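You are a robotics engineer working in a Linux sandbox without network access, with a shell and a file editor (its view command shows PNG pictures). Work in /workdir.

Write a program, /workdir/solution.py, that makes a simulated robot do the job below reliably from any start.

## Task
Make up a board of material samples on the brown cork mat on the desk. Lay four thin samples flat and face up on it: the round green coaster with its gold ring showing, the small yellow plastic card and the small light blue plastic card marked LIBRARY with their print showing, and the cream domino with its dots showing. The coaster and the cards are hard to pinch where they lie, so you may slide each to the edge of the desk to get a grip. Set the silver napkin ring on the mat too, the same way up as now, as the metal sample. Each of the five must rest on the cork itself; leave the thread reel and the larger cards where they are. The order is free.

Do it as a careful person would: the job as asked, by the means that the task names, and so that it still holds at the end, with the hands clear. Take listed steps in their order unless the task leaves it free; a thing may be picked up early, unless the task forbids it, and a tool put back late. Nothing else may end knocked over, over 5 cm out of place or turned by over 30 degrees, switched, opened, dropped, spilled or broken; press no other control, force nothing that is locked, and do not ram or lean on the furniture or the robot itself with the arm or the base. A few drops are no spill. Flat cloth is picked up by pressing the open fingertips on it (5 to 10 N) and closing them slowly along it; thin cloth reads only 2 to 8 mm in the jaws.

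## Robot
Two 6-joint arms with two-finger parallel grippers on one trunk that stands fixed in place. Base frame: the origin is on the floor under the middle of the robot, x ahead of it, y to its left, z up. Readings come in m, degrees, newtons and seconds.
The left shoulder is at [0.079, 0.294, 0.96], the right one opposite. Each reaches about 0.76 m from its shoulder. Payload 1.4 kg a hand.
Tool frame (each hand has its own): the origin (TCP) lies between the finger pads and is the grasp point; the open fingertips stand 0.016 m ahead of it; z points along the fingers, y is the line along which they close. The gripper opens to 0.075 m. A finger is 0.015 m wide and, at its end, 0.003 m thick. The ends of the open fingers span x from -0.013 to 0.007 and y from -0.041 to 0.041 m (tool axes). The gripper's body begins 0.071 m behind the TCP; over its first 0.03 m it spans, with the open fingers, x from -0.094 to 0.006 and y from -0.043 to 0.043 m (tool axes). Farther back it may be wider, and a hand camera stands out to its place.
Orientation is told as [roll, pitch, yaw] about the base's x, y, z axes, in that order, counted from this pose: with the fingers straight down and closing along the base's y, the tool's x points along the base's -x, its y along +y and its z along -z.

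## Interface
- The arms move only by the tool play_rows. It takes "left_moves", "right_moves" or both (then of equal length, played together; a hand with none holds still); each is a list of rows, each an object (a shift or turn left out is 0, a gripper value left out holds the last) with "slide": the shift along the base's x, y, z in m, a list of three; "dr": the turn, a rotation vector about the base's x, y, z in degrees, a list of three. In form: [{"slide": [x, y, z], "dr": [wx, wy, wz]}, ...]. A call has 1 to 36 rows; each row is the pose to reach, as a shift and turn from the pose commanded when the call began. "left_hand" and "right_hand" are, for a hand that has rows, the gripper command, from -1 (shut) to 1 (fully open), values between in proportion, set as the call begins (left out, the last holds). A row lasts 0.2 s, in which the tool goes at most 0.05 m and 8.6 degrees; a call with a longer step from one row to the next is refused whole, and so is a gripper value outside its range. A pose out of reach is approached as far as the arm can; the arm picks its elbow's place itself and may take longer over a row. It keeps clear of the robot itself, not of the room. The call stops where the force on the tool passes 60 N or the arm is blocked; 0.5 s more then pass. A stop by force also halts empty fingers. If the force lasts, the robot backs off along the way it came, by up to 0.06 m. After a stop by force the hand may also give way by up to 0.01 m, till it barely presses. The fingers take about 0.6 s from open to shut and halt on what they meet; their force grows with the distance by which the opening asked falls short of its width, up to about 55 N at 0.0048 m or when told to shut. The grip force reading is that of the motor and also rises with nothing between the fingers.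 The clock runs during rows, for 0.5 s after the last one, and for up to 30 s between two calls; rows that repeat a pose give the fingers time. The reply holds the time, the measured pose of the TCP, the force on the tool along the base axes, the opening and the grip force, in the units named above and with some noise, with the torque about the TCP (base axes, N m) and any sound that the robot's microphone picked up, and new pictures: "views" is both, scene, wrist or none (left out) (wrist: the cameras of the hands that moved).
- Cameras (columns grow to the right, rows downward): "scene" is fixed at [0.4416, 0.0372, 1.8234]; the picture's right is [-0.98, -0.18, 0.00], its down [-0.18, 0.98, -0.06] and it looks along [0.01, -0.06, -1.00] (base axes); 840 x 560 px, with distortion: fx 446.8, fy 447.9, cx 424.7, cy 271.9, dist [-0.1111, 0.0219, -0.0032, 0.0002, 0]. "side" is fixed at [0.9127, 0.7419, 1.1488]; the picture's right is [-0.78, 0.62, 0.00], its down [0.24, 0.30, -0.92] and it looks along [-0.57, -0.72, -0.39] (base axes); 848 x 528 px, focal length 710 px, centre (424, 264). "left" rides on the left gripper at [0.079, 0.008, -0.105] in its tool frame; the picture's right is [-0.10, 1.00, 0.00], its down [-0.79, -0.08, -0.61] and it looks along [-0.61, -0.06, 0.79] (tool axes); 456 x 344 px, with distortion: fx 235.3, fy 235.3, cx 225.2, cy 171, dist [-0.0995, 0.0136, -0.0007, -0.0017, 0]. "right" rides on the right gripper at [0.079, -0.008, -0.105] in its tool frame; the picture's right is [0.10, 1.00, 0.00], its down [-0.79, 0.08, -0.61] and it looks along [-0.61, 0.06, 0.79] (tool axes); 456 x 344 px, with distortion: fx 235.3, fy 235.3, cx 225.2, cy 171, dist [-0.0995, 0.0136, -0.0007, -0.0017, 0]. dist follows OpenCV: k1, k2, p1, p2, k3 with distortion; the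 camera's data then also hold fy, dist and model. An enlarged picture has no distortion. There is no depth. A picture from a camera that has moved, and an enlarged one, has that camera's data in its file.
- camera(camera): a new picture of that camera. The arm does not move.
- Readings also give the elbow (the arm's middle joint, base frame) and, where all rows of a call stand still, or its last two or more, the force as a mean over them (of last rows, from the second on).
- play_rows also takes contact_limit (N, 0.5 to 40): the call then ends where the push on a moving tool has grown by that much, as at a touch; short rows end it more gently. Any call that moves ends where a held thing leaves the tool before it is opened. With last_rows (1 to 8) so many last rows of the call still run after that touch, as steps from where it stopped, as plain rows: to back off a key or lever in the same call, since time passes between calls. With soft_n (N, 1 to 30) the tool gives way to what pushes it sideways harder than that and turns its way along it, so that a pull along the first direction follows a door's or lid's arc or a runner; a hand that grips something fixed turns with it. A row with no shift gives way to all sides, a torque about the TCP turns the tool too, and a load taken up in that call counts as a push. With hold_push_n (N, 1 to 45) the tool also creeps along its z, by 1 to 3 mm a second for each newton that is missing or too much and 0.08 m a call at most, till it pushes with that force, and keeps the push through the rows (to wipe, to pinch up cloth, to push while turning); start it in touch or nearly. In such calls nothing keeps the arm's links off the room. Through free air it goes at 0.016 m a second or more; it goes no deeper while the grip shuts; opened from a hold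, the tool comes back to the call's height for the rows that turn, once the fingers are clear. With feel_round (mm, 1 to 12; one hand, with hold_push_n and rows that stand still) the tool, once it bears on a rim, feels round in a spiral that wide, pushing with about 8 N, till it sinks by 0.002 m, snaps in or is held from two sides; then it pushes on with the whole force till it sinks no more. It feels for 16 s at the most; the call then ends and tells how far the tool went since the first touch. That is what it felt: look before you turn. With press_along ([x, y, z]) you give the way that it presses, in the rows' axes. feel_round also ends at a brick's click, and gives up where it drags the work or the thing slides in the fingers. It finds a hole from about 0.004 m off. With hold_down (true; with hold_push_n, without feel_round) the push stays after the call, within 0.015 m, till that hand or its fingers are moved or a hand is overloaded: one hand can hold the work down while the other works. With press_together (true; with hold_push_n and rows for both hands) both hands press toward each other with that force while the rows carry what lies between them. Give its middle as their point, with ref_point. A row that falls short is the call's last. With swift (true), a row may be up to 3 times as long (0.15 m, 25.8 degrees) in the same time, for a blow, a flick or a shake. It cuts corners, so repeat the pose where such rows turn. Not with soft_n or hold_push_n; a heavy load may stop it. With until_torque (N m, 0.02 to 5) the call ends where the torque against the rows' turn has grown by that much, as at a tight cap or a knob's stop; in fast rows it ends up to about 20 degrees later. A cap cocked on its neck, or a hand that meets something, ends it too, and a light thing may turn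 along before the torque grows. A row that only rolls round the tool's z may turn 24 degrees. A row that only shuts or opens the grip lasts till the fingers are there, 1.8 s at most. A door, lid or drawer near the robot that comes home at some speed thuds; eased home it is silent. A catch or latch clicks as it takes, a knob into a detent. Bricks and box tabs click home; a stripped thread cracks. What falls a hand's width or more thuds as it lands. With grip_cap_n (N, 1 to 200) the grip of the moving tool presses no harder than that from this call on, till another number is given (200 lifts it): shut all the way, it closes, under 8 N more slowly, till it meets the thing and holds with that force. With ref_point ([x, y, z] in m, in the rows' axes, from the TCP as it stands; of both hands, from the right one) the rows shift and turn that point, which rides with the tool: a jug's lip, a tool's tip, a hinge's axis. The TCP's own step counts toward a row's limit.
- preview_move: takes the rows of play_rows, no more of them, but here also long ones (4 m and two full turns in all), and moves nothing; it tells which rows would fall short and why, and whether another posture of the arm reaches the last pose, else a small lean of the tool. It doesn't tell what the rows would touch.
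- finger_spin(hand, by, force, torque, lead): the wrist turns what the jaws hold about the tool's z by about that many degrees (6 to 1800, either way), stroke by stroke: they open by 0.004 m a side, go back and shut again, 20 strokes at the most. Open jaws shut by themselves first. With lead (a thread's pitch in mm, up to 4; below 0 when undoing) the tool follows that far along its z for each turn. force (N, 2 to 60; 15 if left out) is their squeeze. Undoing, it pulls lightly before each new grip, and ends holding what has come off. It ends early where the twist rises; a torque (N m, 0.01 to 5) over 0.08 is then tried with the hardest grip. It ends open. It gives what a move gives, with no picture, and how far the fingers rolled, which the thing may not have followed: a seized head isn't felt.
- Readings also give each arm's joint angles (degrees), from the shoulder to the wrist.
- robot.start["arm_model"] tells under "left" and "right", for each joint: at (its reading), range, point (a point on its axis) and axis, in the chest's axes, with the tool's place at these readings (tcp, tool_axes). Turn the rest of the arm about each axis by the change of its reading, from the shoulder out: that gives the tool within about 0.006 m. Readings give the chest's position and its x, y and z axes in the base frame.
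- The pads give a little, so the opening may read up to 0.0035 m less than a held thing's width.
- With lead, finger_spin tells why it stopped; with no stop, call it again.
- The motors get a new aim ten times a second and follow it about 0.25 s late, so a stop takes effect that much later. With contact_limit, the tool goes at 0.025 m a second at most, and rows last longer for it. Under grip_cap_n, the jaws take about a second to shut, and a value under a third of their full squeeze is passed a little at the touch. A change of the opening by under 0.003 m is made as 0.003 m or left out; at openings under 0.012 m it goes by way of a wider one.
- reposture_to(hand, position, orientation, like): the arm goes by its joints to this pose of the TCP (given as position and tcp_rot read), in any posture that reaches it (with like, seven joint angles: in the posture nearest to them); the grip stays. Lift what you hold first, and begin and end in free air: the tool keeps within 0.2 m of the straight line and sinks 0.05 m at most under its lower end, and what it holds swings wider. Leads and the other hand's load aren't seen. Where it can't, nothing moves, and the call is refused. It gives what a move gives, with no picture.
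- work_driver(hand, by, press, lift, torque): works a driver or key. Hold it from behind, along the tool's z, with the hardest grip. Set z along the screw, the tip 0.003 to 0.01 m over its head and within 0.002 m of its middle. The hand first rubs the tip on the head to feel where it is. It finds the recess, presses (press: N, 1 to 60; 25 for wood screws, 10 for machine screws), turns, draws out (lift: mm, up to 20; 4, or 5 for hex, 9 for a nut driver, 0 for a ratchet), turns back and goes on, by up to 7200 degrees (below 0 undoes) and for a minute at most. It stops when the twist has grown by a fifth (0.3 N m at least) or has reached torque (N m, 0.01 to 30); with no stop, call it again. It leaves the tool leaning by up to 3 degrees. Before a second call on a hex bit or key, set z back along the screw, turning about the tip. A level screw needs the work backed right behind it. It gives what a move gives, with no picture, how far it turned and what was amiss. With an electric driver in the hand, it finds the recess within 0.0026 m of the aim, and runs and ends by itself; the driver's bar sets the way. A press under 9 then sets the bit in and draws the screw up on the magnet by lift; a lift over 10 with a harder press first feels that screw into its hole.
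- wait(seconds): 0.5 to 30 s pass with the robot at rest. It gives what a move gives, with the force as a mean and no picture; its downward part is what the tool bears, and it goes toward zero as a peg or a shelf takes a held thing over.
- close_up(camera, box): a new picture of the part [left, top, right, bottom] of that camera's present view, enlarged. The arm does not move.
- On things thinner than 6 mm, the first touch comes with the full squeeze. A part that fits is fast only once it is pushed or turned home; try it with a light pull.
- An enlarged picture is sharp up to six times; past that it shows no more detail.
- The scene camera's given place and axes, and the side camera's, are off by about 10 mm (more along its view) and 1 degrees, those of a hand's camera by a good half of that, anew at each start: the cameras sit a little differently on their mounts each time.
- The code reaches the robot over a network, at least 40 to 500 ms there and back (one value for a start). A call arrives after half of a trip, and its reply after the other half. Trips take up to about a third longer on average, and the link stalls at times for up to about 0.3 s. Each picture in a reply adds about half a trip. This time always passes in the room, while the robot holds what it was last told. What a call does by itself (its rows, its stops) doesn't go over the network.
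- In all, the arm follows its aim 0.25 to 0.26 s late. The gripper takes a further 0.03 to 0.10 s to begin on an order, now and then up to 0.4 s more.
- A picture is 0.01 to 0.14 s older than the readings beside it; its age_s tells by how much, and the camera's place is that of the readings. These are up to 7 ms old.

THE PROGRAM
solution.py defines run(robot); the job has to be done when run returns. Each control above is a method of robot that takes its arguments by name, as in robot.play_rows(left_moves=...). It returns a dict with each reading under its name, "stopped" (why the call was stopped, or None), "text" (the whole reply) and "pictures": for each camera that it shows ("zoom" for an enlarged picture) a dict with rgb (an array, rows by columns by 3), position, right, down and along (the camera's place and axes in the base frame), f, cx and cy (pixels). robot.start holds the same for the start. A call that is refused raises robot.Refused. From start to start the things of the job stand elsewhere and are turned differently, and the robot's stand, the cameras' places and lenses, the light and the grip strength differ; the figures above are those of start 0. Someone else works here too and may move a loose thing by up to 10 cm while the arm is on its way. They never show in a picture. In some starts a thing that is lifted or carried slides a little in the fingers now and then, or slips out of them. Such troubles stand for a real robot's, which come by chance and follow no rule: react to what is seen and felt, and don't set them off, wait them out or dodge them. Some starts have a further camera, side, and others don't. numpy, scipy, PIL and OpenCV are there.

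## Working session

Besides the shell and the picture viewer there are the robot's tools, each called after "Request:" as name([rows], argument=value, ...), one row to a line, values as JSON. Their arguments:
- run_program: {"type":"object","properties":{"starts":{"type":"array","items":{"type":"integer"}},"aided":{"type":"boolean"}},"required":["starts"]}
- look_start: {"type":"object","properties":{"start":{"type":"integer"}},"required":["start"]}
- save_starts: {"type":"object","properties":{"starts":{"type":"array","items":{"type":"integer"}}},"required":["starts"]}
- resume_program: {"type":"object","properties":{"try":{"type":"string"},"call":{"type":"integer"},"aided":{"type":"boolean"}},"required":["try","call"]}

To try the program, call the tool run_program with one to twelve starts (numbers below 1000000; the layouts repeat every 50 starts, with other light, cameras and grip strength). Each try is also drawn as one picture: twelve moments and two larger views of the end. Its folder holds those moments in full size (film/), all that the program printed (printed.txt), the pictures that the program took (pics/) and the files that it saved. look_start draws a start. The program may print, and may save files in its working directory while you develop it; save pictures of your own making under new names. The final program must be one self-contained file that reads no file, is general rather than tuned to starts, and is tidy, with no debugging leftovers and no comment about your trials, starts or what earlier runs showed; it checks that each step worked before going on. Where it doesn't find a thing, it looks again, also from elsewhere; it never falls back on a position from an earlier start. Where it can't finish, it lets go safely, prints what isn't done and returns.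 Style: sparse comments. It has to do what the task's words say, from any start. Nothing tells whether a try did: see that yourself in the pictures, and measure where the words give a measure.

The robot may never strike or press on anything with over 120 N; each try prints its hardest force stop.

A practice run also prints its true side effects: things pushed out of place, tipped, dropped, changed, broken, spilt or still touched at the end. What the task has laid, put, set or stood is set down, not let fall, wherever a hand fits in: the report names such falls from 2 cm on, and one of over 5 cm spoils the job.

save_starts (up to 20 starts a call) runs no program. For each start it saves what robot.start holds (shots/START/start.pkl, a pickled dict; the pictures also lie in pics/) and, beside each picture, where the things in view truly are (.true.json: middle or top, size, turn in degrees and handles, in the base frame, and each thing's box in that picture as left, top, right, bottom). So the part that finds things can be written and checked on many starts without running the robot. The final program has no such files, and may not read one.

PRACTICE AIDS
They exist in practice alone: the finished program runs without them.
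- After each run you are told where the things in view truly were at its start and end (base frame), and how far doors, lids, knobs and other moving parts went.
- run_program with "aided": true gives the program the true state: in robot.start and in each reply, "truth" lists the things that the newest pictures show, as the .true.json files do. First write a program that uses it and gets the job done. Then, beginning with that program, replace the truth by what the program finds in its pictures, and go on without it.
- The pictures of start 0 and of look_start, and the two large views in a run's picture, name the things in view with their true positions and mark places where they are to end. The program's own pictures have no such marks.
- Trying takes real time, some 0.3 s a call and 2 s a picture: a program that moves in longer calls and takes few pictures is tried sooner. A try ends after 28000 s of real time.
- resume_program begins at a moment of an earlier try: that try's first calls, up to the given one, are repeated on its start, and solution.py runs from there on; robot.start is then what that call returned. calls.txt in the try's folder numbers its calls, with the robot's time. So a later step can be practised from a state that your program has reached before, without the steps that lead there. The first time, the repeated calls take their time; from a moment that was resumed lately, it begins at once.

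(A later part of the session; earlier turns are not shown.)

View /workdir/view/a.png

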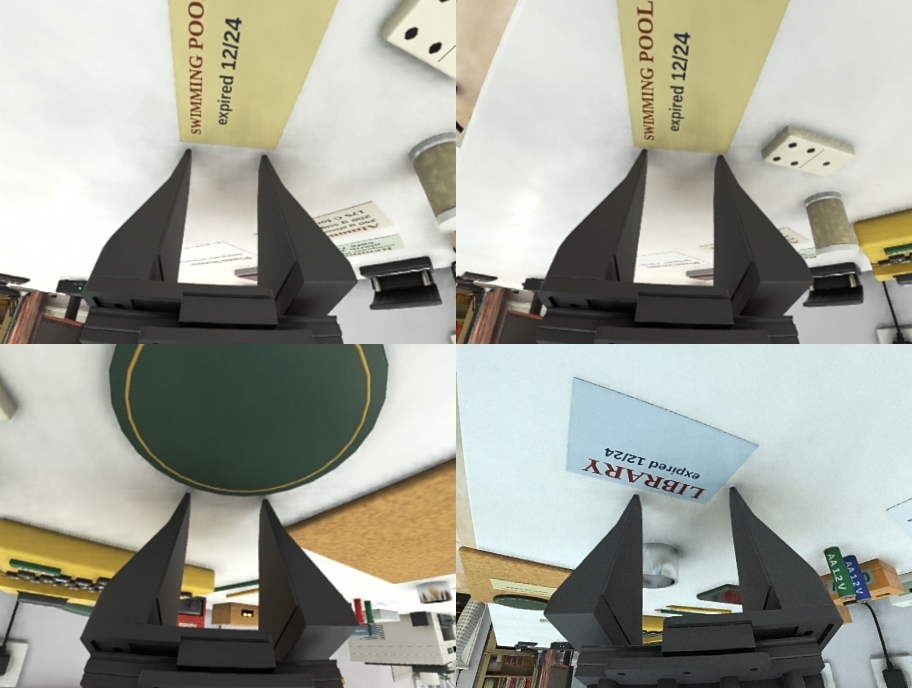

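```bash
cd /workdir && wc -l src/* && cat src/p5_job.py
```

```text
  449 src/p1_vision.py
  334 src/p2_arm.py
  215 src/p3_desk.py
  386 src/p4_plan.py
  371 src/p5_job.py
 1755 total
# ---------------------------------------------------------------- the job

PRESS = 5.0  # newtons on a thing that is slid
RAKE = 3.0  # newtons on the desk behind it
PACE = {"coaster": 0.02, "yellow card": 0.006, "blue card": 0.006, "domino": 0.02}  # of a slide, metres a row
ROUNDS = 40


class Job:
    def __init__(self, robot):
        self.robot, self.desk = robot, Desk(robot)
        self.arms = [Arm(robot, "left"), Arm(robot, "right")]
        self.tries, self.slides, self.doubted, self.latest = Counter(), Counter(), {}, None

    # Getting about

    def travel(self, arm, goal, opening):
        """Swings the empty hand to goal joints, arching over what is in the way."""
        def path_at(arch, s):
            return arm.q + np.outer(s, goal - arm.q) - np.outer(np.sin(np.pi * s), [0, arch, 0, 0, 0, 0])

        def shortfall(arch):
            s = np.linspace(0, 1, 31)
            tips, axes = arm.model.pose(path_at(arch, s))
            widest = max(opening, arm.opening)
            fingers = tips[:, None] + hand_points(widest)[0] @ axes.swapaxes(1, 2)
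            room = np.minimum(self.desk.room(tips, axes, widest), self.desk.room_to_desk(fingers).min(1))
            wanted = np.minimum(0.035, np.minimum(room[0] + 0.1 * s, room[-1] + 0.1 * (1 - s)) - 0.004)
            return max((wanted - room).max(), -arm.chain.slack(path_at(arch, s)).min(), 0)

        arch = 0 if self.desk.clutter is None else min(np.arange(0, 25, 3) * DEG, key=shortfall)
        trace("travel", arm.side, goal / DEG, "arch", arch / DEG, self.desk.clutter is not None and shortfall(arch), level=1 if self.desk.clutter is not None and shortfall(arch) > 0.003 else 2)  #D
        arm.play(arm.eased(partial(path_at, arch), 0.04), opening)

    def park(self, arm):
        tip, axes = arm.pose
        if tip[2] < DESK + 0.045:
            if abs(axes[2, 1]) > 0.7 and self.desk.depth(tip) < 0.005 and arm.opening > 0.01:
                arm.line(tip - (0.045 + self.desk.depth(tip)) * forward(axes), axes, opening=0.05)
            arm.line(*approach(*arm.pose), step=0.025)
        if abs(arm.q - arm.rest).max() > 4 * DEG:
            self.travel(arm, arm.rest, OPEN)

    def hover(self, arm, kind, tip, axes, opening):
        self.travel(arm, arm.model.joints(tip, axes), opening)
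        return self.confirm(self.desk.sight(arm, self.cleared(kind)), kind)

    # Looking

    def cleared(self, kind):
        """Whether the scene camera has shown a thing unmoved since a hand camera cast doubt on its place."""
        return kind in self.doubted and moved_by(kind, self.desk.things[kind], self.doubted[kind]) < 0.002

    def confirm(self, view, kind):
        """A thing's pose as a hand camera shows it; stops the step if the thing seems to have moved."""
        pose, seen = self.desk.things[kind], self.desk.follow(view, kind)
        if self.desk.agrees(kind, seen) or self.cleared(kind):
            return seen if seen is not None and moved_by(kind, pose, seen) < 0.02 else pose
        self.doubted[kind] = pose
        raise Setback(f"the {kind} isn't where it was")

    def viewpoints(self, arm, targets):
        """Joints from which the hand camera faces one of some map points, with that point's index and distance."""
        yaw, pitch, roll, away, target = combinations(np.arange(-75, 76, 15) * DEG, np.arange(25, 91, 13) * DEG,
                                                      np.arange(-90, 91, 45) * DEG, [0.27, 0.34, 0.42], range(len(targets)))
        axes = attitude(yaw, pitch, roll)
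        gaze = axes @ arm.model.mount[1] @ [0, -0.35, 0.94]
        tips = point(np.array(targets)[target, :2], DESK) - away[:, None] * gaze - axes @ arm.model.mount[0]
        qs = arm.model.joints(tips, axes)
        usable = (arm.chain.slack(qs) > 8 * DEG) & (tips[:, 2] > DESK + 0.125) & (gaze[:, 2] < -0.6)
        usable &= (tips[:, 1] * arm.outward > -0.12) & (tips[:, 0] > 0.33) & (qs[:, 1] > -115 * DEG)
        return qs[usable], target[usable], away[usable]

    def register(self, arm):
        """Shows the hand camera the mat and the flat things from many postures."""
        desk = self.desk
        marks = {kind: desk.things[kind] for kind in OUTLINED if kind in desk.things}
        qs, target, away = self.viewpoints(arm, [pose for kind, pose in marks.items()
                                                 if kind == "mat" or self.arms_for(kind)[0] is arm])
        arm.model.forget()
        visited = [(away - abs(qs[:, 4:]).sum(1) - 10 * target).argmax()]
        while len(arm.model.fixes) < 8:
            if len(visited) > 16:
                raise Setback(f"the {arm.side} arm couldn't be registered to the desk")
            self.travel(arm, qs[visited[-1]], OPEN)
            arm.mounted = arm.mounted or arm.find_mount()
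            desk.sight(arm, sure=True)
            novelty = norm((qs[:, None] - qs[visited]) * [2, 1, 1, 1, 1, 0.7]).min(1)
            visited.append((novelty - 10 * target * (len(arm.model.fixes) < 3)).argmax())
        self.travel(arm, arm.rest, 0)
        arm.idle_squeeze = arm.squeeze
        desk.survey()
        trace("registered", arm.model.values[:3] * 1000, arm.model.values[3:23] / DEG, arm.model.values[23:] * 1000, abs(arm.model.nearness(arm.model.knots) @ arm.model.pulls).max(), arm.idle_squeeze)  #D
        if any(moved_by(kind, pose, desk.things.get(kind, pose)) > 0.003 for kind, pose in marks.items()):
            raise Setback("things moved while the arm was registered")
        arm.registered = True

    def missing(self):
        return [kind for kind in ("mat",) + SAMPLES if kind not in self.desk.things]

    def search(self, arm):
        """Looks for the missing things with a hand camera."""
        desk = self.desk
        for y, depth in itertools.product(np.array([0.02, 0.24, 0.46]) * arm.outward, (0.08, 0.22)):
            target = np.array([(desk.offset + depth - desk.inward[1] * y) / desk.inward[0], y])
            qs, _, away = self.viewpoints(arm, [target])
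            if self.missing() and len(qs):
                steepness = -(arm.model.pose(qs)[1] @ arm.model.mount[1] @ [0, -0.35, 0.94])[:, 2]
                self.travel(arm, qs[(steepness - away - 0.1 * abs(qs[:, 5])).argmax()], 0)
                desk.locate(from_above([desk.sight(arm)]), self.missing())
                trace("search", self.missing())  #D
        self.park(arm)

    def look(self):
        for arm in self.arms:
            self.park(arm)
        self.desk.survey()
        if self.missing():
            self.desk.survey(0.42)
        for arm in self.arms:
            if not arm.registered and "mat" in self.desk.things:
                self.register(arm)
        for arm in self.arms:
            if arm.registered and self.missing() and self.tries["search"] < 4:
                self.search(arm)
        self.tries["search"] += bool(self.missing())

    # Handling

    def bear_down(self, arm, tip, axes, force):
        arm.reach(tip + 0.008 * UP, axes, within=0.003)
        arm.line(tip, axes, step=0.004)
        arm.play([arm.model.joints(tip, axes)] * 5, push=-force * UP)
        trace("pressed", (arm.pose[0] - tip) * 1000)  #D

    def slide(self, arm, stops, hold, anchor=None):
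        """Draws a thing through stops, with the fingertips on it or behind it; the other hand may hold the mat."""
        desk, kind, raking = self.desk, hold.kind, hold.opening > 0
        z = (DESK if raking else max(map(desk.height_at, stops)) + SIZE[kind][2]) + 0.004 * np.cos(hold.pitch)
        force, pace = (RAKE, 0.01) if raking else (PRESS, PACE[kind])
        aim, axes = hold.at(stops[0], z)
        lead = aim[:2] - stops[0][:2]
        at = aim - raking * RUN_UP * (stops[1] - stops[0]) / norm(stops[1] - stops[0])
        trace("SLIDE", kind, arm.side, np.array(stops)[:, :2].ravel(), np.array([stops[0][2] + hold.turn, hold.pitch, hold.roll]) / DEG, hold.score, hold.opening)  #D
        if anchor:
            self.hover(self.other(arm), "mat", *approach(*anchor), 0)
            self.bear_down(self.other(arm), *anchor, 1.5 * PRESS)
        self.hover(arm, kind, *approach(at, axes), hold.opening)
        self.bear_down(arm, at, axes, force)
        peek(aim)  #D
        if kind in FLAT:
            self.confirm(arm.view(z), kind)
        self.slides[kind] += 1
        now, slip = stops[0], 0
        for start, goal in zip(stops, stops[1:]):
            course = (goal - start) / norm(goal - start)
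            for _ in range(8):
                left = (goal - now) @ course
                if slip > 0.012 or left < 0.002:
                    break
                way = course if raking else (goal - now) * [1, 1, 0] / norm((goal - now)[:2])
                aim = aim + way * np.clip(left - 0.008, min(left, 0.02), 0.07)
                arm.line(aim, axes, pace, (at, axes), push=force * (0.3 * way - UP))
                at, reckoned = aim, np.r_[arm.pose[0][:2] - lead, now[2]]
                seen = follow_outlined(arm.view(z), kind, reckoned, desk.height_at(goal)) if kind in FLAT else None
                now = reckoned if seen is None else seen
                slip = norm(now[:2] - reckoned[:2])
                trace("slid", (arm.pose[0] - aim) * 1000, "now", (now - goal)[:2] * 1000, (now - goal)[2] / DEG, "slip", slip * 1000 if seen is not None else None)  #D
        peek(aim)  #D
        arm.line(arm.pose[0] + 0.015 * UP, arm.pose[1], step=0.008)

    def pinch(self, arm, hold):
        """Takes an overhanging thing by its faces and tips it up about its far side."""
        rise = hold.bite * np.tan(hold.pitch)
        tip, axes = hold.at(self.desk.things[hold.kind], DESK + (hold.width - rise) / 2)
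        behind = tip - min(hold.bite + 0.018, 0.05) * forward(axes)
        snug = rise * np.cos(hold.pitch) + hold.width
        trace("PINCH", hold.kind, arm.side, "depth", self.desk.depth(self.desk.things[hold.kind]), "bite", hold.bite, hold.pitch / DEG, hold.score, arm.model.joints(tip, axes) / DEG)  #D
        self.hover(arm, hold.kind, behind + 0.08 * UP, axes, OPEN)
        arm.reach(behind, axes, within=0.003, opening=snug + 0.026, step=0.02)
        arm.reach(tip, axes)
        peek(tip)  #D
        lifted = point(tip[:2], DESK + hold.width / 2 + hold.ahead * np.sin(hold.pitch))
        with suppress(Slipped):  # the closing jaws touch the thing off and on
            arm.grip(max(snug + 0.005, 0.013))
        with suppress(Slipped):
            arm.play(arm.straight(arm.pose, (lifted, axes))(np.array([0.6, 0.9, 1, 1, 1])), opening=0)
        peek(tip)  #D
        trace("pinched", arm.opening, arm.squeeze, (arm.pose[0] - lifted) * 1000)  #D
        arm.line(lifted + point(0.02 * self.desk.inward, 0.009), axes)

    def grasp(self, arm, hold):
        """Takes the domino or the ring by its sides."""
        kind = hold.kind
        tip, axes = hold.touching(self.desk.things[kind], self.desk.foot(kind))
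        trace("GRASP", kind, arm.side, hold.width, hold.pitch / DEG, hold.score, arm.model.joints(tip, axes) / DEG)  #D
        opening = self.desk.spread(tip, axes, hold)
        seen = self.hover(arm, kind, *approach(tip, axes, 0.07), opening)
        tip[:2] += (seen - self.desk.things[kind])[:2] * (1 if self.cleared(kind) else 0.5)
        arm.reach(tip + (SIZE[kind][2] + 0.004) * UP, axes)
        if kind == "ring":
            self.confirm(arm.view(), kind)
        arm.line(tip, axes, step=0.006, push=-1.2 * (kind == "domino") * UP)
        trace("lowered", (arm.pose[0] - tip) * 1000)  #D
        arm.grip(0)
        peek(tip)  #D
        trace("grasped", arm.opening, arm.squeeze, (arm.pose[0] - tip) * 1000)  #D
        if not -0.006 < arm.opening - hold.width < 0.003:
            arm.grip(opening)
            raise Setback(f"the {kind} wasn't caught squarely")
        arm.line(tip + 0.014 * UP, axes)

    def shift_in_hand(self, view, arm, hold):
        """A pinched thing's pose against where the hold has it, or None if the view doesn't show it there."""
        tip, axes = arm.pose
        level_tip, level_axes = hold.at(np.zeros(3), DESK + hold.width / 2, 0.0)
        levelling = level_axes @ axes.T
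        view.origin, view.axes = level_tip + levelling @ (view.origin - tip), levelling @ view.axes
        seen = follow_outlined(view, hold.kind, np.zeros(3), DESK)
        return None if seen is None else seen * [1, 1, hold.kind not in ROUND]

    def carries(self, arm, hold):
        """Whether the thing is in the fingers; a card hardly parts them, so it is looked for unless plainly felt."""
        if arm.opening > hold.width + 0.005:
            return False
        if hold.width > 0.003:
            return arm.opening > 0.002
        if arm.squeeze > 1.2 * arm.idle_squeeze:
            return True
        seen = self.shift_in_hand(self.desk.enlarged(arm.pose[0][:2], 0.15), arm, hold)
        trace("carries?", arm.squeeze, arm.idle_squeeze, seen)  #D
        if seen is None:
            return arm.squeeze > 1.08 * arm.idle_squeeze
        return norm(seen[:2]) < 0.012 or arm.squeeze > 1.12 * arm.idle_squeeze

    def recheck(self, arm, hold):
        """Looks at the held thing and the mat; True if either has shifted enough to plan afresh."""
        desk = self.desk
        view = desk.enlarged(desk.things["mat"][:2], 0.2)
        shifted = not desk.agrees("mat", desk.follow(view, "mat"))
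        if shifted:
            known = dict(desk.things)
            desk.survey()
            desk.things = {kind: desk.things.get(kind, pose) for kind, pose in known.items()}
            shifted = moved_by("mat", known["mat"], desk.things["mat"]) > 0.003
        desk.sight(arm)
        seen = self.shift_in_hand(view, arm, hold) if hold.kind in FLAT else None
        if seen is not None:
            hold.offset, hold.turn = turned(hold.offset - seen[:2], -seen[2]), hold.turn - seen[2]
            shifted |= moved_by(hold.kind, np.zeros(3), seen) > 0.005
        return shifted

    def carry(self, arm, hold, pose):
        tip, axes = hold.touching(pose, self.desk.height_at(pose))
        arm.play(plan_carry(self.desk, arm, hold, tip + 0.013 * UP, axes))

    def set_down(self, arm, hold, pose, pitch):
        """Lowers the held thing till it touches; a pinched one then slides off the steepened under finger."""
        level = self.desk.height_at(pose)
        tip, axes = hold.touching(pose, level)
        trace("SET", hold.kind, pose, pitch / DEG, arm.model.joints(tip, axes) / DEG)  #D
        arm.reach(tip + 0.008 * UP, axes, within=0.0025)
        arm.line(tip - 0.001 * UP, axes, step=0.004, push=-1.0 * (hold.kind not in FLAT) * UP)
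        peek(tip)  #D
        if hold.kind in FLAT:
            arm.grip(hold.width + 0.012)
            arm.line(*hold.releasing(pose, level, pitch), opening=LOOSE, step=0.025)
            trace("  lowered", (arm.pose[0] - hold.releasing(pose, level, pitch)[0]) * 1000)  #D
            peek(tip)  #D
            arm.line(*hold.releasing(pose, level, pitch, withdrawn=True), step=0.006)
            peek(tip)  #D
        else:
            arm.grip(hold.width + 0.003)
            tip = arm.pose[0]
            arm.line(tip + 0.005 * UP, axes)
            arm.line(tip + 0.035 * UP, axes, opening=self.desk.spread(tip, axes, hold))

    def deliver(self, arm, hold, place):
        """Picks a thing up and puts it on the mat; if that fails, it is put down nearby."""
        desk, kind = self.desk, hold.kind
        try:
            (self.pinch if kind in FLAT else self.grasp)(arm, hold)
            del desk.things[kind]
            self.slides[kind] = 0
            for _ in range(4):
                if place is None or not self.carries(arm, hold):
                    break
                with suppress(Slipped):
                    self.carry(arm, hold, place[0])
                    if not self.recheck(arm, hold):
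                        return self.set_down(arm, hold, *place)
                    place = plan_place(desk, arm, hold, place[0][2], self.later(kind))
            raise Setback(f"the {kind} didn't get to the mat")
        except (Setback, self.robot.Refused):
            if self.carries(arm, hold):
                desk.things.pop(kind, None)
                pose = plan_put_back(desk, arm, hold)
                trace("PUT DOWN", pose)  #D
                with suppress(Setback):
                    self.carry(arm, hold, pose)
                self.set_down(arm, hold, pose, 45 * DEG)
            raise

    # Choosing

    def arms_for(self, kind):
        """The arms that may reach a thing, the nearer one first."""
        away = [norm(self.desk.things[kind][:2] - arm.chain.base[:2]) for arm in self.arms]
        return [self.arms[i] for i in np.argsort(away) if away[i] <= max(min(away), REACH[kind])]

    def other(self, arm):
        return self.arms[arm is self.arms[0]]

    def pending(self):
        return [kind for kind in SAMPLES if not self.desk.on_cork(kind)]

    def later(self, kind):
        return {other: self.arms_for(other)[:1] if other in self.desk.things else self.arms
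                for other in self.pending() if other != kind}

    def next_step(self, arm, kind):
        """What an arm can do to bring a thing nearer its place, as a function; None if nothing."""
        desk, pose = self.desk, self.desk.things[kind]
        astride = kind != "ring" and gaps(kind, pose, "mat", desk.things["mat"]) < -0.015
        slide = astride and plan_nudge(desk, arm, kind)
        if not slide and (kind not in FLAT or desk.depth(pose) < inset(desk, kind) + 0.002 + 0.002 * self.slides[kind]):
            for hold in plan_holds(desk, arm, kind, pose):
                place = plan_place(desk, arm, hold, pose[2], self.later(kind))
                if place:
                    return partial(self.deliver, arm, hold, place)
        if not slide and kind in FLAT:
            slide = plan_slide_to_edge(desk, arm, kind, (plan_rake, plan_press)[::-1 if self.slides[kind] % 3 == 2 else 1])
        if not slide and kind == "domino":
            slide = plan_fetch(desk, arm, kind)
        if not slide or gaps(kind, pose, "mat", desk.things["mat"]) > -0.002:
            return slide and partial(self.slide, arm, *slide)
        anchor = plan_anchor(desk, self.other(arm), slide[0])
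        return anchor and partial(self.slide, arm, *slide, anchor)

    def advance(self):
        """Takes one step with one of the things that aren't in place; False if there is none to take."""
        desk = self.desk
        seen = [kind for kind in self.pending() if {kind, "mat"} <= desk.things.keys()]
        for kind in sorted(seen, key=lambda kind: (self.tries[kind] // 5, kind != self.latest)):
            for arm in self.arms_for(kind):
                step = self.next_step(arm, kind)
                if step:
                    self.tries[kind] += 1
                    self.latest = kind
                    step()
                    return True
                trace("NO STEP", kind, arm.side)  #D
        return False

    def work(self):
        idle = 0
        for turn in range(ROUNDS + 1):
            try:
                self.look()
                if not self.pending() or turn == ROUNDS or idle == 3:
                    break
                idle = 0 if self.advance() else idle + 1
            except (Setback, self.robot.Refused) as setback:
                trace("SETBACK", setback)  #D
                print(f"Looking again: {setback}.")
        for kind in self.pending():
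            print(f"Not done: the {kind} " + ("isn't in place on the mat." if kind in self.desk.things else "wasn't found."))


def run(robot):
    Job(robot).work()
```

```bash
cd /workdir && cat src/p4_plan.py
```

```text
# ---------------------------------------------------------------- planning

SLACK = 4 * DEG
TOUCH = 30 * DEG  # a pinched thing's slope when its far side meets the mat
LOOSE = 0.03  # the opening that lets a pinched thing slide off the under finger
SKID = 0.006  # how far it runs on as it does
RUN_UP = 0.007  # how far behind a thing the fingertips come down to draw it along
REACH = {"coaster": 0.72, "yellow card": 0.71, "blue card": 0.71, "domino": 0.655, "ring": 0.655}


def combinations(*ranges):
    return [axis.ravel() for axis in np.meshgrid(*ranges, indexing="ij")]


def approach(tip, axes, height=0.05):
    return tip + height * UP - 0.6 * height * axes[..., 2] * [1, 1, 0], axes


def grasp_height(kind, pitch):
    """The fingertips' height over the foot of a thing that is held by its sides."""
    return (0.006 if kind == "ring" else 0.0) + 0.005 * np.cos(pitch)


def inset(desk, kind):
    """How far inside the edge the middle of an overhanging thing is to stay."""
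    return max(0.010, extent(kind, desk.things[kind], np.arctan2(desk.inward[1], desk.inward[0])) - 0.03)


@dataclass
class Hold:
    """How a hand stands to a thing: fingertips at offset and heading at turn in the thing's own axes."""
    kind: str
    offset: np.ndarray
    turn: float
    pitch: float
    roll: float
    score: float
    opening: float = 0.0

    def at(self, pose, z, pitch=None):
        return (point(pose[..., :2] + turned(self.offset, pose[..., 2]), z),
                attitude(pose[..., 2] + self.turn, self.pitch if pitch is None else pitch, self.roll))

    def underside(self):
        """The held thing's lower rim, in tool axes from the fingertips."""
        flat = self.kind in FLAT
        tip, axes = self.at(np.zeros(3), SIZE[self.kind][2] / 2 if flat else grasp_height(self.kind, self.pitch),
                            0.0 if flat else self.pitch)
        return (point(rim(self.kind, count=64), 0.0) - tip) @ axes

    @property
    def ahead(self):
        """How far a pinched thing stands out beyond the fingertips."""
        return self.underside()[:, 2].max()

    @property
    def bite(self):
        """How far a pinched thing reaches into the jaws."""
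        edge = self.underside()
        return -edge[(edge[:, 0] < 0.009) & (edge[:, 0] > edge[:, 2] - 0.008), 2].min(initial=0)

    @property
    def width(self):
        return SIZE[self.kind][2] if self.kind in FLAT else 2 * extent(self.kind, np.zeros(3), self.turn + np.pi / 2)

    def touching(self, pose, level):
        """The hand's pose when the held thing first meets a surface."""
        if self.kind not in FLAT:
            return self.at(pose, level + grasp_height(self.kind, self.pitch))
        tip, axes = self.at(pose, level + self.ahead * np.sin(TOUCH) + self.width / 2 * np.cos(TOUCH), TOUCH)
        return tip + (self.ahead * (1 - np.cos(TOUCH)) + self.width / 2 * np.sin(TOUCH) - SKID) * forward(axes), axes

    def releasing(self, pose, level, pitch, withdrawn=False):
        """The hand's pose with the under fingertip just off the surface, beneath a thing's near side or behind it."""
        tip, axes = self.at(pose, level + (0.009 if withdrawn else 0.007), pitch)
        tip += (LOOSE / 2 + 0.003) * axes[..., 1] * np.sign(axes[..., 2:, 1])
        return tip - (SKID + (self.bite + 0.012 if withdrawn else self.bite / 2)) * forward(axes), axes


def best_clear(score, room_of, wanted, least, batch=120):
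    """The index and worth of the best candidate once the room round it counts too; None if all are too tight."""
    order = np.argsort(-score)[:np.isfinite(score).sum()]
    best = None
    for first in range(0, len(order), batch):
        some = order[first:first + batch]
        if best and best[1] >= score[some[0]]:
            break
        room = room_of(some)
        worth = np.where(room > least, score[some] - np.maximum(1 - room / wanted, 0), -np.inf)
        if worth.max() > (best[1] if best else -np.inf):
            best = some[worth.argmax()], worth.max()
    return best


def strain(arm, tip, axes):
    """A cost for a stretched elbow and a rolled wrist."""
    q = arm.model.joints(tip, axes)
    return 3 * np.maximum(1 - q[..., 2] / (55 * DEG), 0) ** 2 + abs(q[..., 5]) / 4


def plan_pinch(desk, arm, kind, pose):
    """The best way to take a thing that overhangs the edge by its faces."""
    across = np.arctan2(desk.inward[1], desk.inward[0])
    yaw, pitch, roll, aside = combinations(across + np.arange(-56, 57, 8) * DEG, np.arange(10, 41, 5) * DEG,
                                           [-np.pi / 2, np.pi / 2], np.arange(-0.04, 0.041, 0.005))
    axes, level = attitude(yaw, pitch, roll), attitude(yaw, 0.0, roll)[:, :2].swapaxes(1, 2)
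    face = hand_points(0)[0]
    face = face[face[:, 1] == 0]
    standoff = 0.0035 + (face[face[:, 2] > -0.03] @ axes[:, :2].swapaxes(1, 2) @ desk.inward).max(1)
    xy = pose[:2] - np.outer(desk.depth(pose) + standoff, desk.inward) + np.outer(aside, turned(desk.inward, np.pi / 2))
    pad = np.column_stack(combinations(np.linspace(-0.009, 0.007, 5), [0], np.linspace(-0.022, 0, 8)))
    overlap = np.clip(0.3 - distance(kind, pose, xy[:, None] + pad @ level) / 0.004, 0, 1).mean(1)
    lever = turned(pose[:2] - xy, -yaw)
    tips = point(xy, DESK - 0.003)
    behind = tips - 0.05 * forward(axes)
    slack = np.min([arm.slack(tip, axes) for tip in (tips, behind, behind + 0.08 * UP, tips + 0.06 * UP)], 0)
    score = overlap - abs(lever[:, 1]) / 0.08 - pitch / (80 * DEG)
    score[(slack < SLACK) | (overlap < 0.35)] = -np.inf
    best = best_clear(score, lambda i: np.minimum(desk.room(tips[i], axes[i], 0.04, (kind,)),
                                                  desk.room(behind[i], axes[i], 0.02, (kind,))), 0.015, 0.003)
    if best is None:
        return None
    i, worth = best
    return Hold(kind, turned(xy[i] - pose[:2], -pose[2]), yaw[i] - pose[2], pitch[i], roll[i], worth)


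def plan_grasp(desk, arm, kind, pose, turns):
    """The best way to take the domino or the ring by its sides."""
    turn, pitch, back = combinations(turns, np.arange(44, 91, 2) * DEG, [0.0] if kind in ROUND else [-0.008, 0, 0.008])
    width = 2 * extent(kind, np.zeros(3), turn + np.pi / 2)
    lead = 0.012 * np.cos(pitch) if kind in ROUND else 0.004 * np.cos(pitch) - back * (width < 0.03)
    offset = lead[:, None] * heading(turn)
    tips = point(pose[:2] + turned(offset, pose[2]), desk.height_at(pose) + grasp_height(kind, pitch))
    axes = attitude(pose[2] + turn, pitch)
    slack = np.minimum(arm.slack(tips, axes), arm.slack(*approach(tips, axes, 0.07)))
    score = -abs(pitch - 62 * DEG) / (40 * DEG) - width / 0.1 - strain(arm, tips, axes) - abs(back) / 0.08
    score[slack < SLACK] = -np.inf
    skip = (kind, "mat") if desk.height_at(pose) > DESK else (kind,)
    best = best_clear(score, lambda some: np.array([desk.room(tips[i], axes[i], width[i] + 0.018, skip) for i in some]),
                      0.014, 0.001)
    return best and Hold(kind, offset[best[0]], turn[best[0]], pitch[best[0]], 0.0, best[1])


def plan_holds(desk, arm, kind, pose):
    """Ways to pick a thing up, the best first."""
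    if kind in FLAT:
        holds = [plan_pinch(desk, arm, kind, pose)]
    else:
        turns = np.arange(0, 360, 6 if kind in ROUND else 90).reshape(4, -1) * DEG
        holds = [plan_grasp(desk, arm, kind, pose, quarter) for quarter in turns]
    return sorted(filter(None, holds), key=lambda hold: -hold.score)


def along(stops, step):
    return np.vstack([np.linspace(a, b, 2 + int(norm(b - a) / step)) for a, b in zip(stops, stops[1:])])


def path_gap(desk, kind, stops, skip=()):
    """The least gap to other things on a slide through stops, forgiving those that are tight at its start."""
    poses = along(stops, 0.006)
    lines = [gaps(kind, poses, other, pose) for other, pose in desk.things.items() if other not in (kind, *skip)]
    lines.append(desk.room_to_clutter(point(rim(kind, poses[:, None]), DESK)).min(1))
    return min((line + np.maximum(0.012 - line[0] - 0.25 * norm(poses - poses[0]), 0)).min() for line in lines)


def plan_press(desk, arm, kind, stops):
    """How the shut fingertips can bear on a thing all along a slide through stops."""
    pose = stops[0]
    yaw, pitch, roll = combinations(np.arange(-90, 91, 10) * DEG, np.arange(30, 91, 5) * DEG, [-np.pi / 2, 0, np.pi / 2])
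    axes = attitude(yaw, pitch, roll)
    supported = desk.things["mat"][:2] - pose[:2] if desk.height_at(stops[-1]) > DESK else desk.inward
    spot = 0.012 * (kind in FLAT) * supported / max(norm(supported), 0.05)
    heel = np.where(roll == 0, 0.004 * np.minimum(3 * np.cos(pitch), 1), 0.018 * np.cos(pitch) ** 2)
    lead = spot + heel[:, None] * heading(yaw)
    tips = point(along(stops, 0.03)[:, None, :2] + lead, desk.height_at(pose) + SIZE[kind][2])
    slack = np.minimum(arm.slack(tips - 0.01 * UP, axes), arm.slack(*approach(tips, axes))).min(0)
    score = -abs(pitch - 70 * DEG) / (50 * DEG) - abs(roll) / 3 - strain(arm, tips, axes).max(0)
    score[slack < SLACK] = -np.inf
    best = best_clear(score, lambda i: desk.room(tips[:, i], axes[i], 0, (kind, "mat")).min(0), 0.015, -0.001, 30)
    if best is None:
        return None
    i, worth = best
    return Hold(kind, turned(lead[i], -pose[2]), yaw[i] - pose[2], pitch[i], roll[i], worth)


def plan_rake(desk, arm, kind, stops):
    """How the parted fingertips can stand on the desk behind a thing, to draw it to the next stop."""
    pose, (dx, dy, _) = stops[0], stops[1] - stops[0]
    course = np.arctan2(dy, dx)
    edge = rim(kind, pose, 48)
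    inward = np.stack([distance(kind, pose, edge - d) - distance(kind, pose, edge + d) for d in 0.002 * np.eye(2)], -1)
    skew = np.arctan2(*turned(inward, -course).T[::-1])
    aside = turned(edge - pose[:2], -course)[:, 1]
    behind = abs(skew) < 62 * DEG
    i, j, pitch = combinations(np.flatnonzero(behind & (aside > 0.008)), np.flatnonzero(behind & (aside < -0.008)),
                               np.arange(40, 81, 5) * DEG)
    yaw, opening = np.arctan2(*(edge[i] - edge[j]).T[::-1]) + np.pi / 2, norm(edge[i] - edge[j])
    lead = (edge[i] + edge[j]) / 2 - pose[:2] + (0.003 + SIZE[kind][2] / np.tan(pitch))[:, None] * heading(yaw)
    tips = point(along([pose[:2] - RUN_UP * heading(course), stops[1][:2]], 0.03)[:, None] + lead, DESK)
    axes = attitude(yaw, pitch)
    slack = np.minimum(arm.slack(tips - 0.01 * UP, axes), arm.slack(*approach(tips, axes))).min(0)
    askew = np.maximum(np.minimum(skew[i], skew[j]), -np.maximum(skew[i], skew[j]))
    score = (np.minimum(np.minimum(aside[i], -aside[j]), 0.02) / 0.02 - opening / 0.1 + np.cos(yaw - course + np.pi)
             - np.maximum(askew, 0) / (25 * DEG) - abs(pitch - 70 * DEG) / (70 * DEG) - strain(arm, tips, axes).max(0))
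    score[(slack < SLACK) | (askew > 25 * DEG) | (opening > 0.06)] = -np.inf
    best = best_clear(score, lambda some: np.array([desk.room(tips[:, k], axes[k], opening[k], (kind,)).min() for k in some]),
                      0.012, 0.002, 30)
    if best is None:
        return None
    k, worth = best
    return Hold(kind, turned(lead[k], -pose[2]), yaw[k] - pose[2], pitch[k], 0.0, worth, opening[k])


def plan_slide_to_edge(desk, arm, kind, ways):
    """The stops of the best slide to a place where the thing can be pinched, and the first hold that the ways give."""
    pose = desk.things[kind]
    nearest = pose - np.r_[(desk.depth(pose) - inset(desk, kind)) * desk.inward, 0]
    best, plan = -np.inf, None
    for aside in sorted(np.arange(-0.24, 0.241, 0.015), key=abs):
        end = nearest + np.r_[aside * turned(desk.inward, np.pi / 2), 0]
        if 0.85 - norm(end - pose) / 0.6 < best:
            break
        routes = [[pose, end]]
        if path_gap(desk, kind, routes[0]) < 0.008:
            routes += [[pose, np.r_[xy, pose[2]], end] for xy in grid((pose + end)[:2] / 2, 0.09, 0.03)
                       if desk.depth(xy) > 0.03]
        rooms = np.array([path_gap(desk, kind, stops) for stops in routes])
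        worth = [-norm(np.diff(stops, axis=0)).sum() / 0.6 - 0.1 * (len(stops) - 2) for stops in routes]
        worth = np.where(rooms > 0.003, worth - np.maximum(1 - rooms / 0.012, 0), -np.inf)
        if worth.max() + 0.85 <= best:
            continue
        pinch = plan_pinch(desk, arm, kind, end)
        if pinch and worth.max() + pinch.score > best:
            stops = routes[worth.argmax()]
            hold = next(filter(None, (way(desk, arm, kind, stops) for way in ways)), None)
            if hold:
                best, plan = worth.max() + pinch.score, (stops[:2] if hold.opening else stops, hold)
    return plan


def plan_shift(desk, arm, kind, ends, suits=lambda end: True, skip=()):
    """The stops and the press of a straight slide to the first of some ends that will do."""
    for end in ends:
        stops = [desk.things[kind], end]
        press = path_gap(desk, kind, stops, skip) > 0.002 and suits(end) and plan_press(desk, arm, kind, stops)
        if press:
            return stops, press
    return None


def plan_nudge(desk, arm, kind):
    """A slide that brings a thing which lies partly on the cork wholly onto it."""
    pose = desk.things[kind]
    ends = point(grid(pose[:2], 0.15, 0.004), pose[2])
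    room = np.min([border(kind, ends, other) if name == "mat" else gaps(kind, ends, name, other)
                   for name, other in desk.things.items() if name != kind], 0)
    order = np.argsort(0.05 * norm(ends - pose) - np.minimum(room, 0.012))
    return plan_shift(desk, arm, kind, ends[order][room[order] > 0.003][:300:3], skip=("mat",))


def plan_anchor(desk, arm, stops):
    """A pose in which the shut fingertips hold the mat down, well aside from the other hand's slide."""
    mat = desk.things["mat"]
    x, y, pitch = combinations(np.linspace(-0.118, 0.118, 21), np.linspace(-0.083, 0.083, 15), [50 * DEG, 70 * DEG])
    tips = point(mat[:2] + turned(np.column_stack([x, y]), mat[2]), DESK + SIZE["mat"][2] + 0.004 * np.cos(pitch))
    axes = attitude(np.arctan2(*(tips - arm.chain.base).T[1::-1]), pitch)
    aside = ((tips[:, 1:2] - np.array(stops)[:, 1]) * arm.outward).min(1)
    score = np.where((aside > 0.1) & (arm.slack(tips, axes) > SLACK), aside / 0.1 - strain(arm, tips, axes), -np.inf)
    best = best_clear(score, lambda i: desk.room(tips[i], axes[i], 0, ("mat",)), 0.012, 0.003)
    return best and (tips[best[0]], axes[best[0]])


def plan_fetch(desk, arm, kind):
    """A slide that brings the domino to where it can be grasped."""
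    pose = desk.things[kind]
    ends = point(grid(pose[:2], 0.12, 0.03), pose[2])
    ends = ends[(desk.depth(ends) > 0.06) & (norm(ends - pose) > 0.02) & (arm.away(ends) < 0.64)]
    ends = ends[gaps(kind, ends, "mat", desk.things["mat"]) > 0.01]
    return plan_shift(desk, arm, kind, ends[np.argsort(norm(ends - pose))], lambda end: plan_holds(desk, arm, kind, end))


def plan_place(desk, arm, hold, yaw, later):
    """The pose on the mat and the hand's pitch that leave the most room all round, also for the later things."""
    mat, top = desk.things["mat"], DESK + SIZE["mat"][2]
    spots = np.column_stack(combinations(np.linspace(-0.108, 0.108, 37), np.linspace(-0.072, 0.072, 25)))
    spots = mat[:2] + turned(spots, mat[2])
    flat = hold.kind in FLAT

    def crowding(room):
        return np.exp(-np.maximum(room, -0.03) / 0.006)

    def choices(kind, yaws):
        poses = np.column_stack([np.repeat(spots, len(yaws), 0), np.tile(yaws, len(spots))])
        rooms = [border(kind, poses, mat) + 0.001, desk.depth(poses) - extent(kind, poses, 0.0) + 0.015]
        rooms += [gaps(kind, poses, other, pose) for other, pose in desk.things.items()
                  if other not in ("mat", hold.kind) and (kind == hold.kind or other not in later)]
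        keep = np.min(rooms, 0) > 0.003
        return poses[keep], crowding(np.array(rooms)).sum(0)[keep]

    def stations(poses, pitch):
        releases = [hold.releasing(poses, top, pitch, withdrawn) for withdrawn in (False, True) if flat]
        return [hold.touching(poses, top)] + releases

    def costs(kind, layout):
        return options[kind][1] + sum(crowding(gaps(kind, options[kind][0], other, options[other][0][i]))
                                      for other, i in layout.items() if other != kind)

    def room(some):
        return np.min([desk.room(tips, axes, LOOSE if flat else hold.width + 0.012, (hold.kind, "mat"))
                       for tips, axes in stations(poses[some], pitches[some])], 0)

    poses, cost = choices(hold.kind, np.arange(-90, 91, 7.5) * DEG - hold.turn)
    pitches = np.full(len(poses), np.nan)
    for pitch in np.array([44, 49, 54]) * DEG if flat else [hold.pitch]:
        slack = np.min([arm.slack(tips + lift * UP, axes) for tips, axes in stations(poses, pitch) for lift in (0, 0.03)], 0)
        pitches[slack > SLACK + 3 * DEG] = pitch
    cost = np.where(np.isnan(pitches), np.inf, cost + flat * (54 * DEG - pitches))
    cost += 0.03 * np.arccos(np.cos(poses[:, 2] - yaw)) + 0.1 * strain(arm, *stations(poses, 54 * DEG)[flat])
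    if not np.isfinite(cost).any():
        return None
    options = {hold.kind: (poses, cost)}
    for kind, arms in later.items():
        others, other_cost = choices(kind, mat[2] + np.array([0] if kind in ROUND else [0, np.pi / 2]))
        if len(others):
            away = np.min([other.away(others) for other in arms], 0)
            options[kind] = others, other_cost + crowding(REACH[kind] + 0.005 - away)

    random, layouts = np.random.default_rng(0), []
    for _ in range(1 + 12 * len(later)):
        layout = {kind: random.integers(len(option[0])) for kind, option in options.items()}
        for kind in 4 * list(random.permutation(list(options))):
            layout[kind] = costs(kind, layout).argmin()
        layouts.append((sum(costs(kind, layout)[i] + options[kind][1][i] for kind, i in layout.items()), layout))
    total, layout = min(layouts, key=lambda entry: entry[0])
    best = best_clear(-2 * costs(hold.kind, layout), room, 0.006, -0.001)
    trace("layout", total / 2, best, {k: options[k][0][i].round(3) for k, i in layout.items()}, level=2)  #D
    return best and (poses[best[0]], pitches[best[0]])


def plan_put_back(desk, arm, hold):
    """The nearest pose in which the held thing would lie level and free."""
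    tip, axes = arm.pose
    level = axes @ attitude(0.0, np.arcsin(-axes[2, 2]), hold.roll).T
    yaw = np.arctan2(level[1, 0], level[0, 0]) - hold.turn
    here = tip[:2] - turned(hold.offset, yaw)
    poses = point(grid(here, 0.15, 0.01), yaw)
    rooms = [desk.depth(poses) - 0.05, 0.1 * arm.slack(*hold.touching(poses, DESK)),
             desk.room_to_clutter(point(poses[:, :2], DESK)) - SIZE[hold.kind][0] / 2,
             desk.room(*hold.touching(poses, DESK), hold.width + 0.02, ("mat",))]
    for other, pose in desk.things.items():
        gap = gaps(hold.kind, poses, other, pose)
        rooms.append(np.maximum(gap, border(hold.kind, poses, pose)) if other == "mat" else gap)
    return poses[(np.minimum(np.min(rooms, 0), 0.01) - 0.05 * norm(poses[:, :2] - here)).argmax()]


def plan_carry(desk, arm, hold, tip, axes):
    """Joint targets that keep a held thing low and over the desk, and clear of what is in the way."""
    start, frame = arm.pose
    turn = rotvec(axes @ frame.T)
    bend = abs(arm.model.joints(tip, axes) - arm.q)[3:5].max()
    count = 4 + int(max(norm(tip - start), 0.2 * norm(turn), 0.6 * bend) / 0.014)
    s = (1 - np.cos(np.linspace(0, np.pi, count)))[:, None] / 2
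    frames = Rotation.from_rotvec(s * turn).as_matrix() @ frame
    load = hold.underside()[::2]
    load = np.vstack([load, (load[::2] + load.mean(0)) / 2]) @ frames.swapaxes(1, 2)
    lifts = np.r_[np.arange(0, 0.02, 0.004), np.arange(0.02, 0.09, 0.01)]
    best, plan = np.inf, None
    for bulge in grid(np.zeros(2), 0.6, 0.3) * norm(tip - start):
        tips = start + s * (tip - start) + 2 * s * (1 - s) * point(bulge, 0.0)
        raised = tips + lifts[:, None, None] * UP
        under = raised[:, :, None] + load
        room = np.minimum(desk.room_to_things(under), under[..., 2] - DESK).min(-1)
        clear = np.minimum(room, desk.room(raised, frames, hold.width)) > 0.012
        lift = lifts[np.minimum((~clear).sum(0), len(lifts) - 1)]
        lift = (lift - 0.7 * np.maximum(norm(tips[:, None] - tips) - 0.02, 0)).max(1)
        path = arm.model.joints(tips + np.outer(lift, UP), frames)
        brink = np.clip(1 - desk.depth(under[0].mean(1)) / 0.05, 0, 2)
        over = desk.room_to_things(point(under[0, ..., :2], DESK), ("mat",)).min(1) < 0
        cost = (norm(np.diff(tips, axis=0)) * (1 + lift / 0.01 + 8 * brink + 2 * over)[1:]).sum()
        if arm.chain.slack(path).min() > 1.5 * DEG and cost < best:
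            best, plan = cost, np.vstack([path[:1], path])
    if plan is None:
        raise Setback(f"there is no way to carry the {hold.kind}")
    return plan
```

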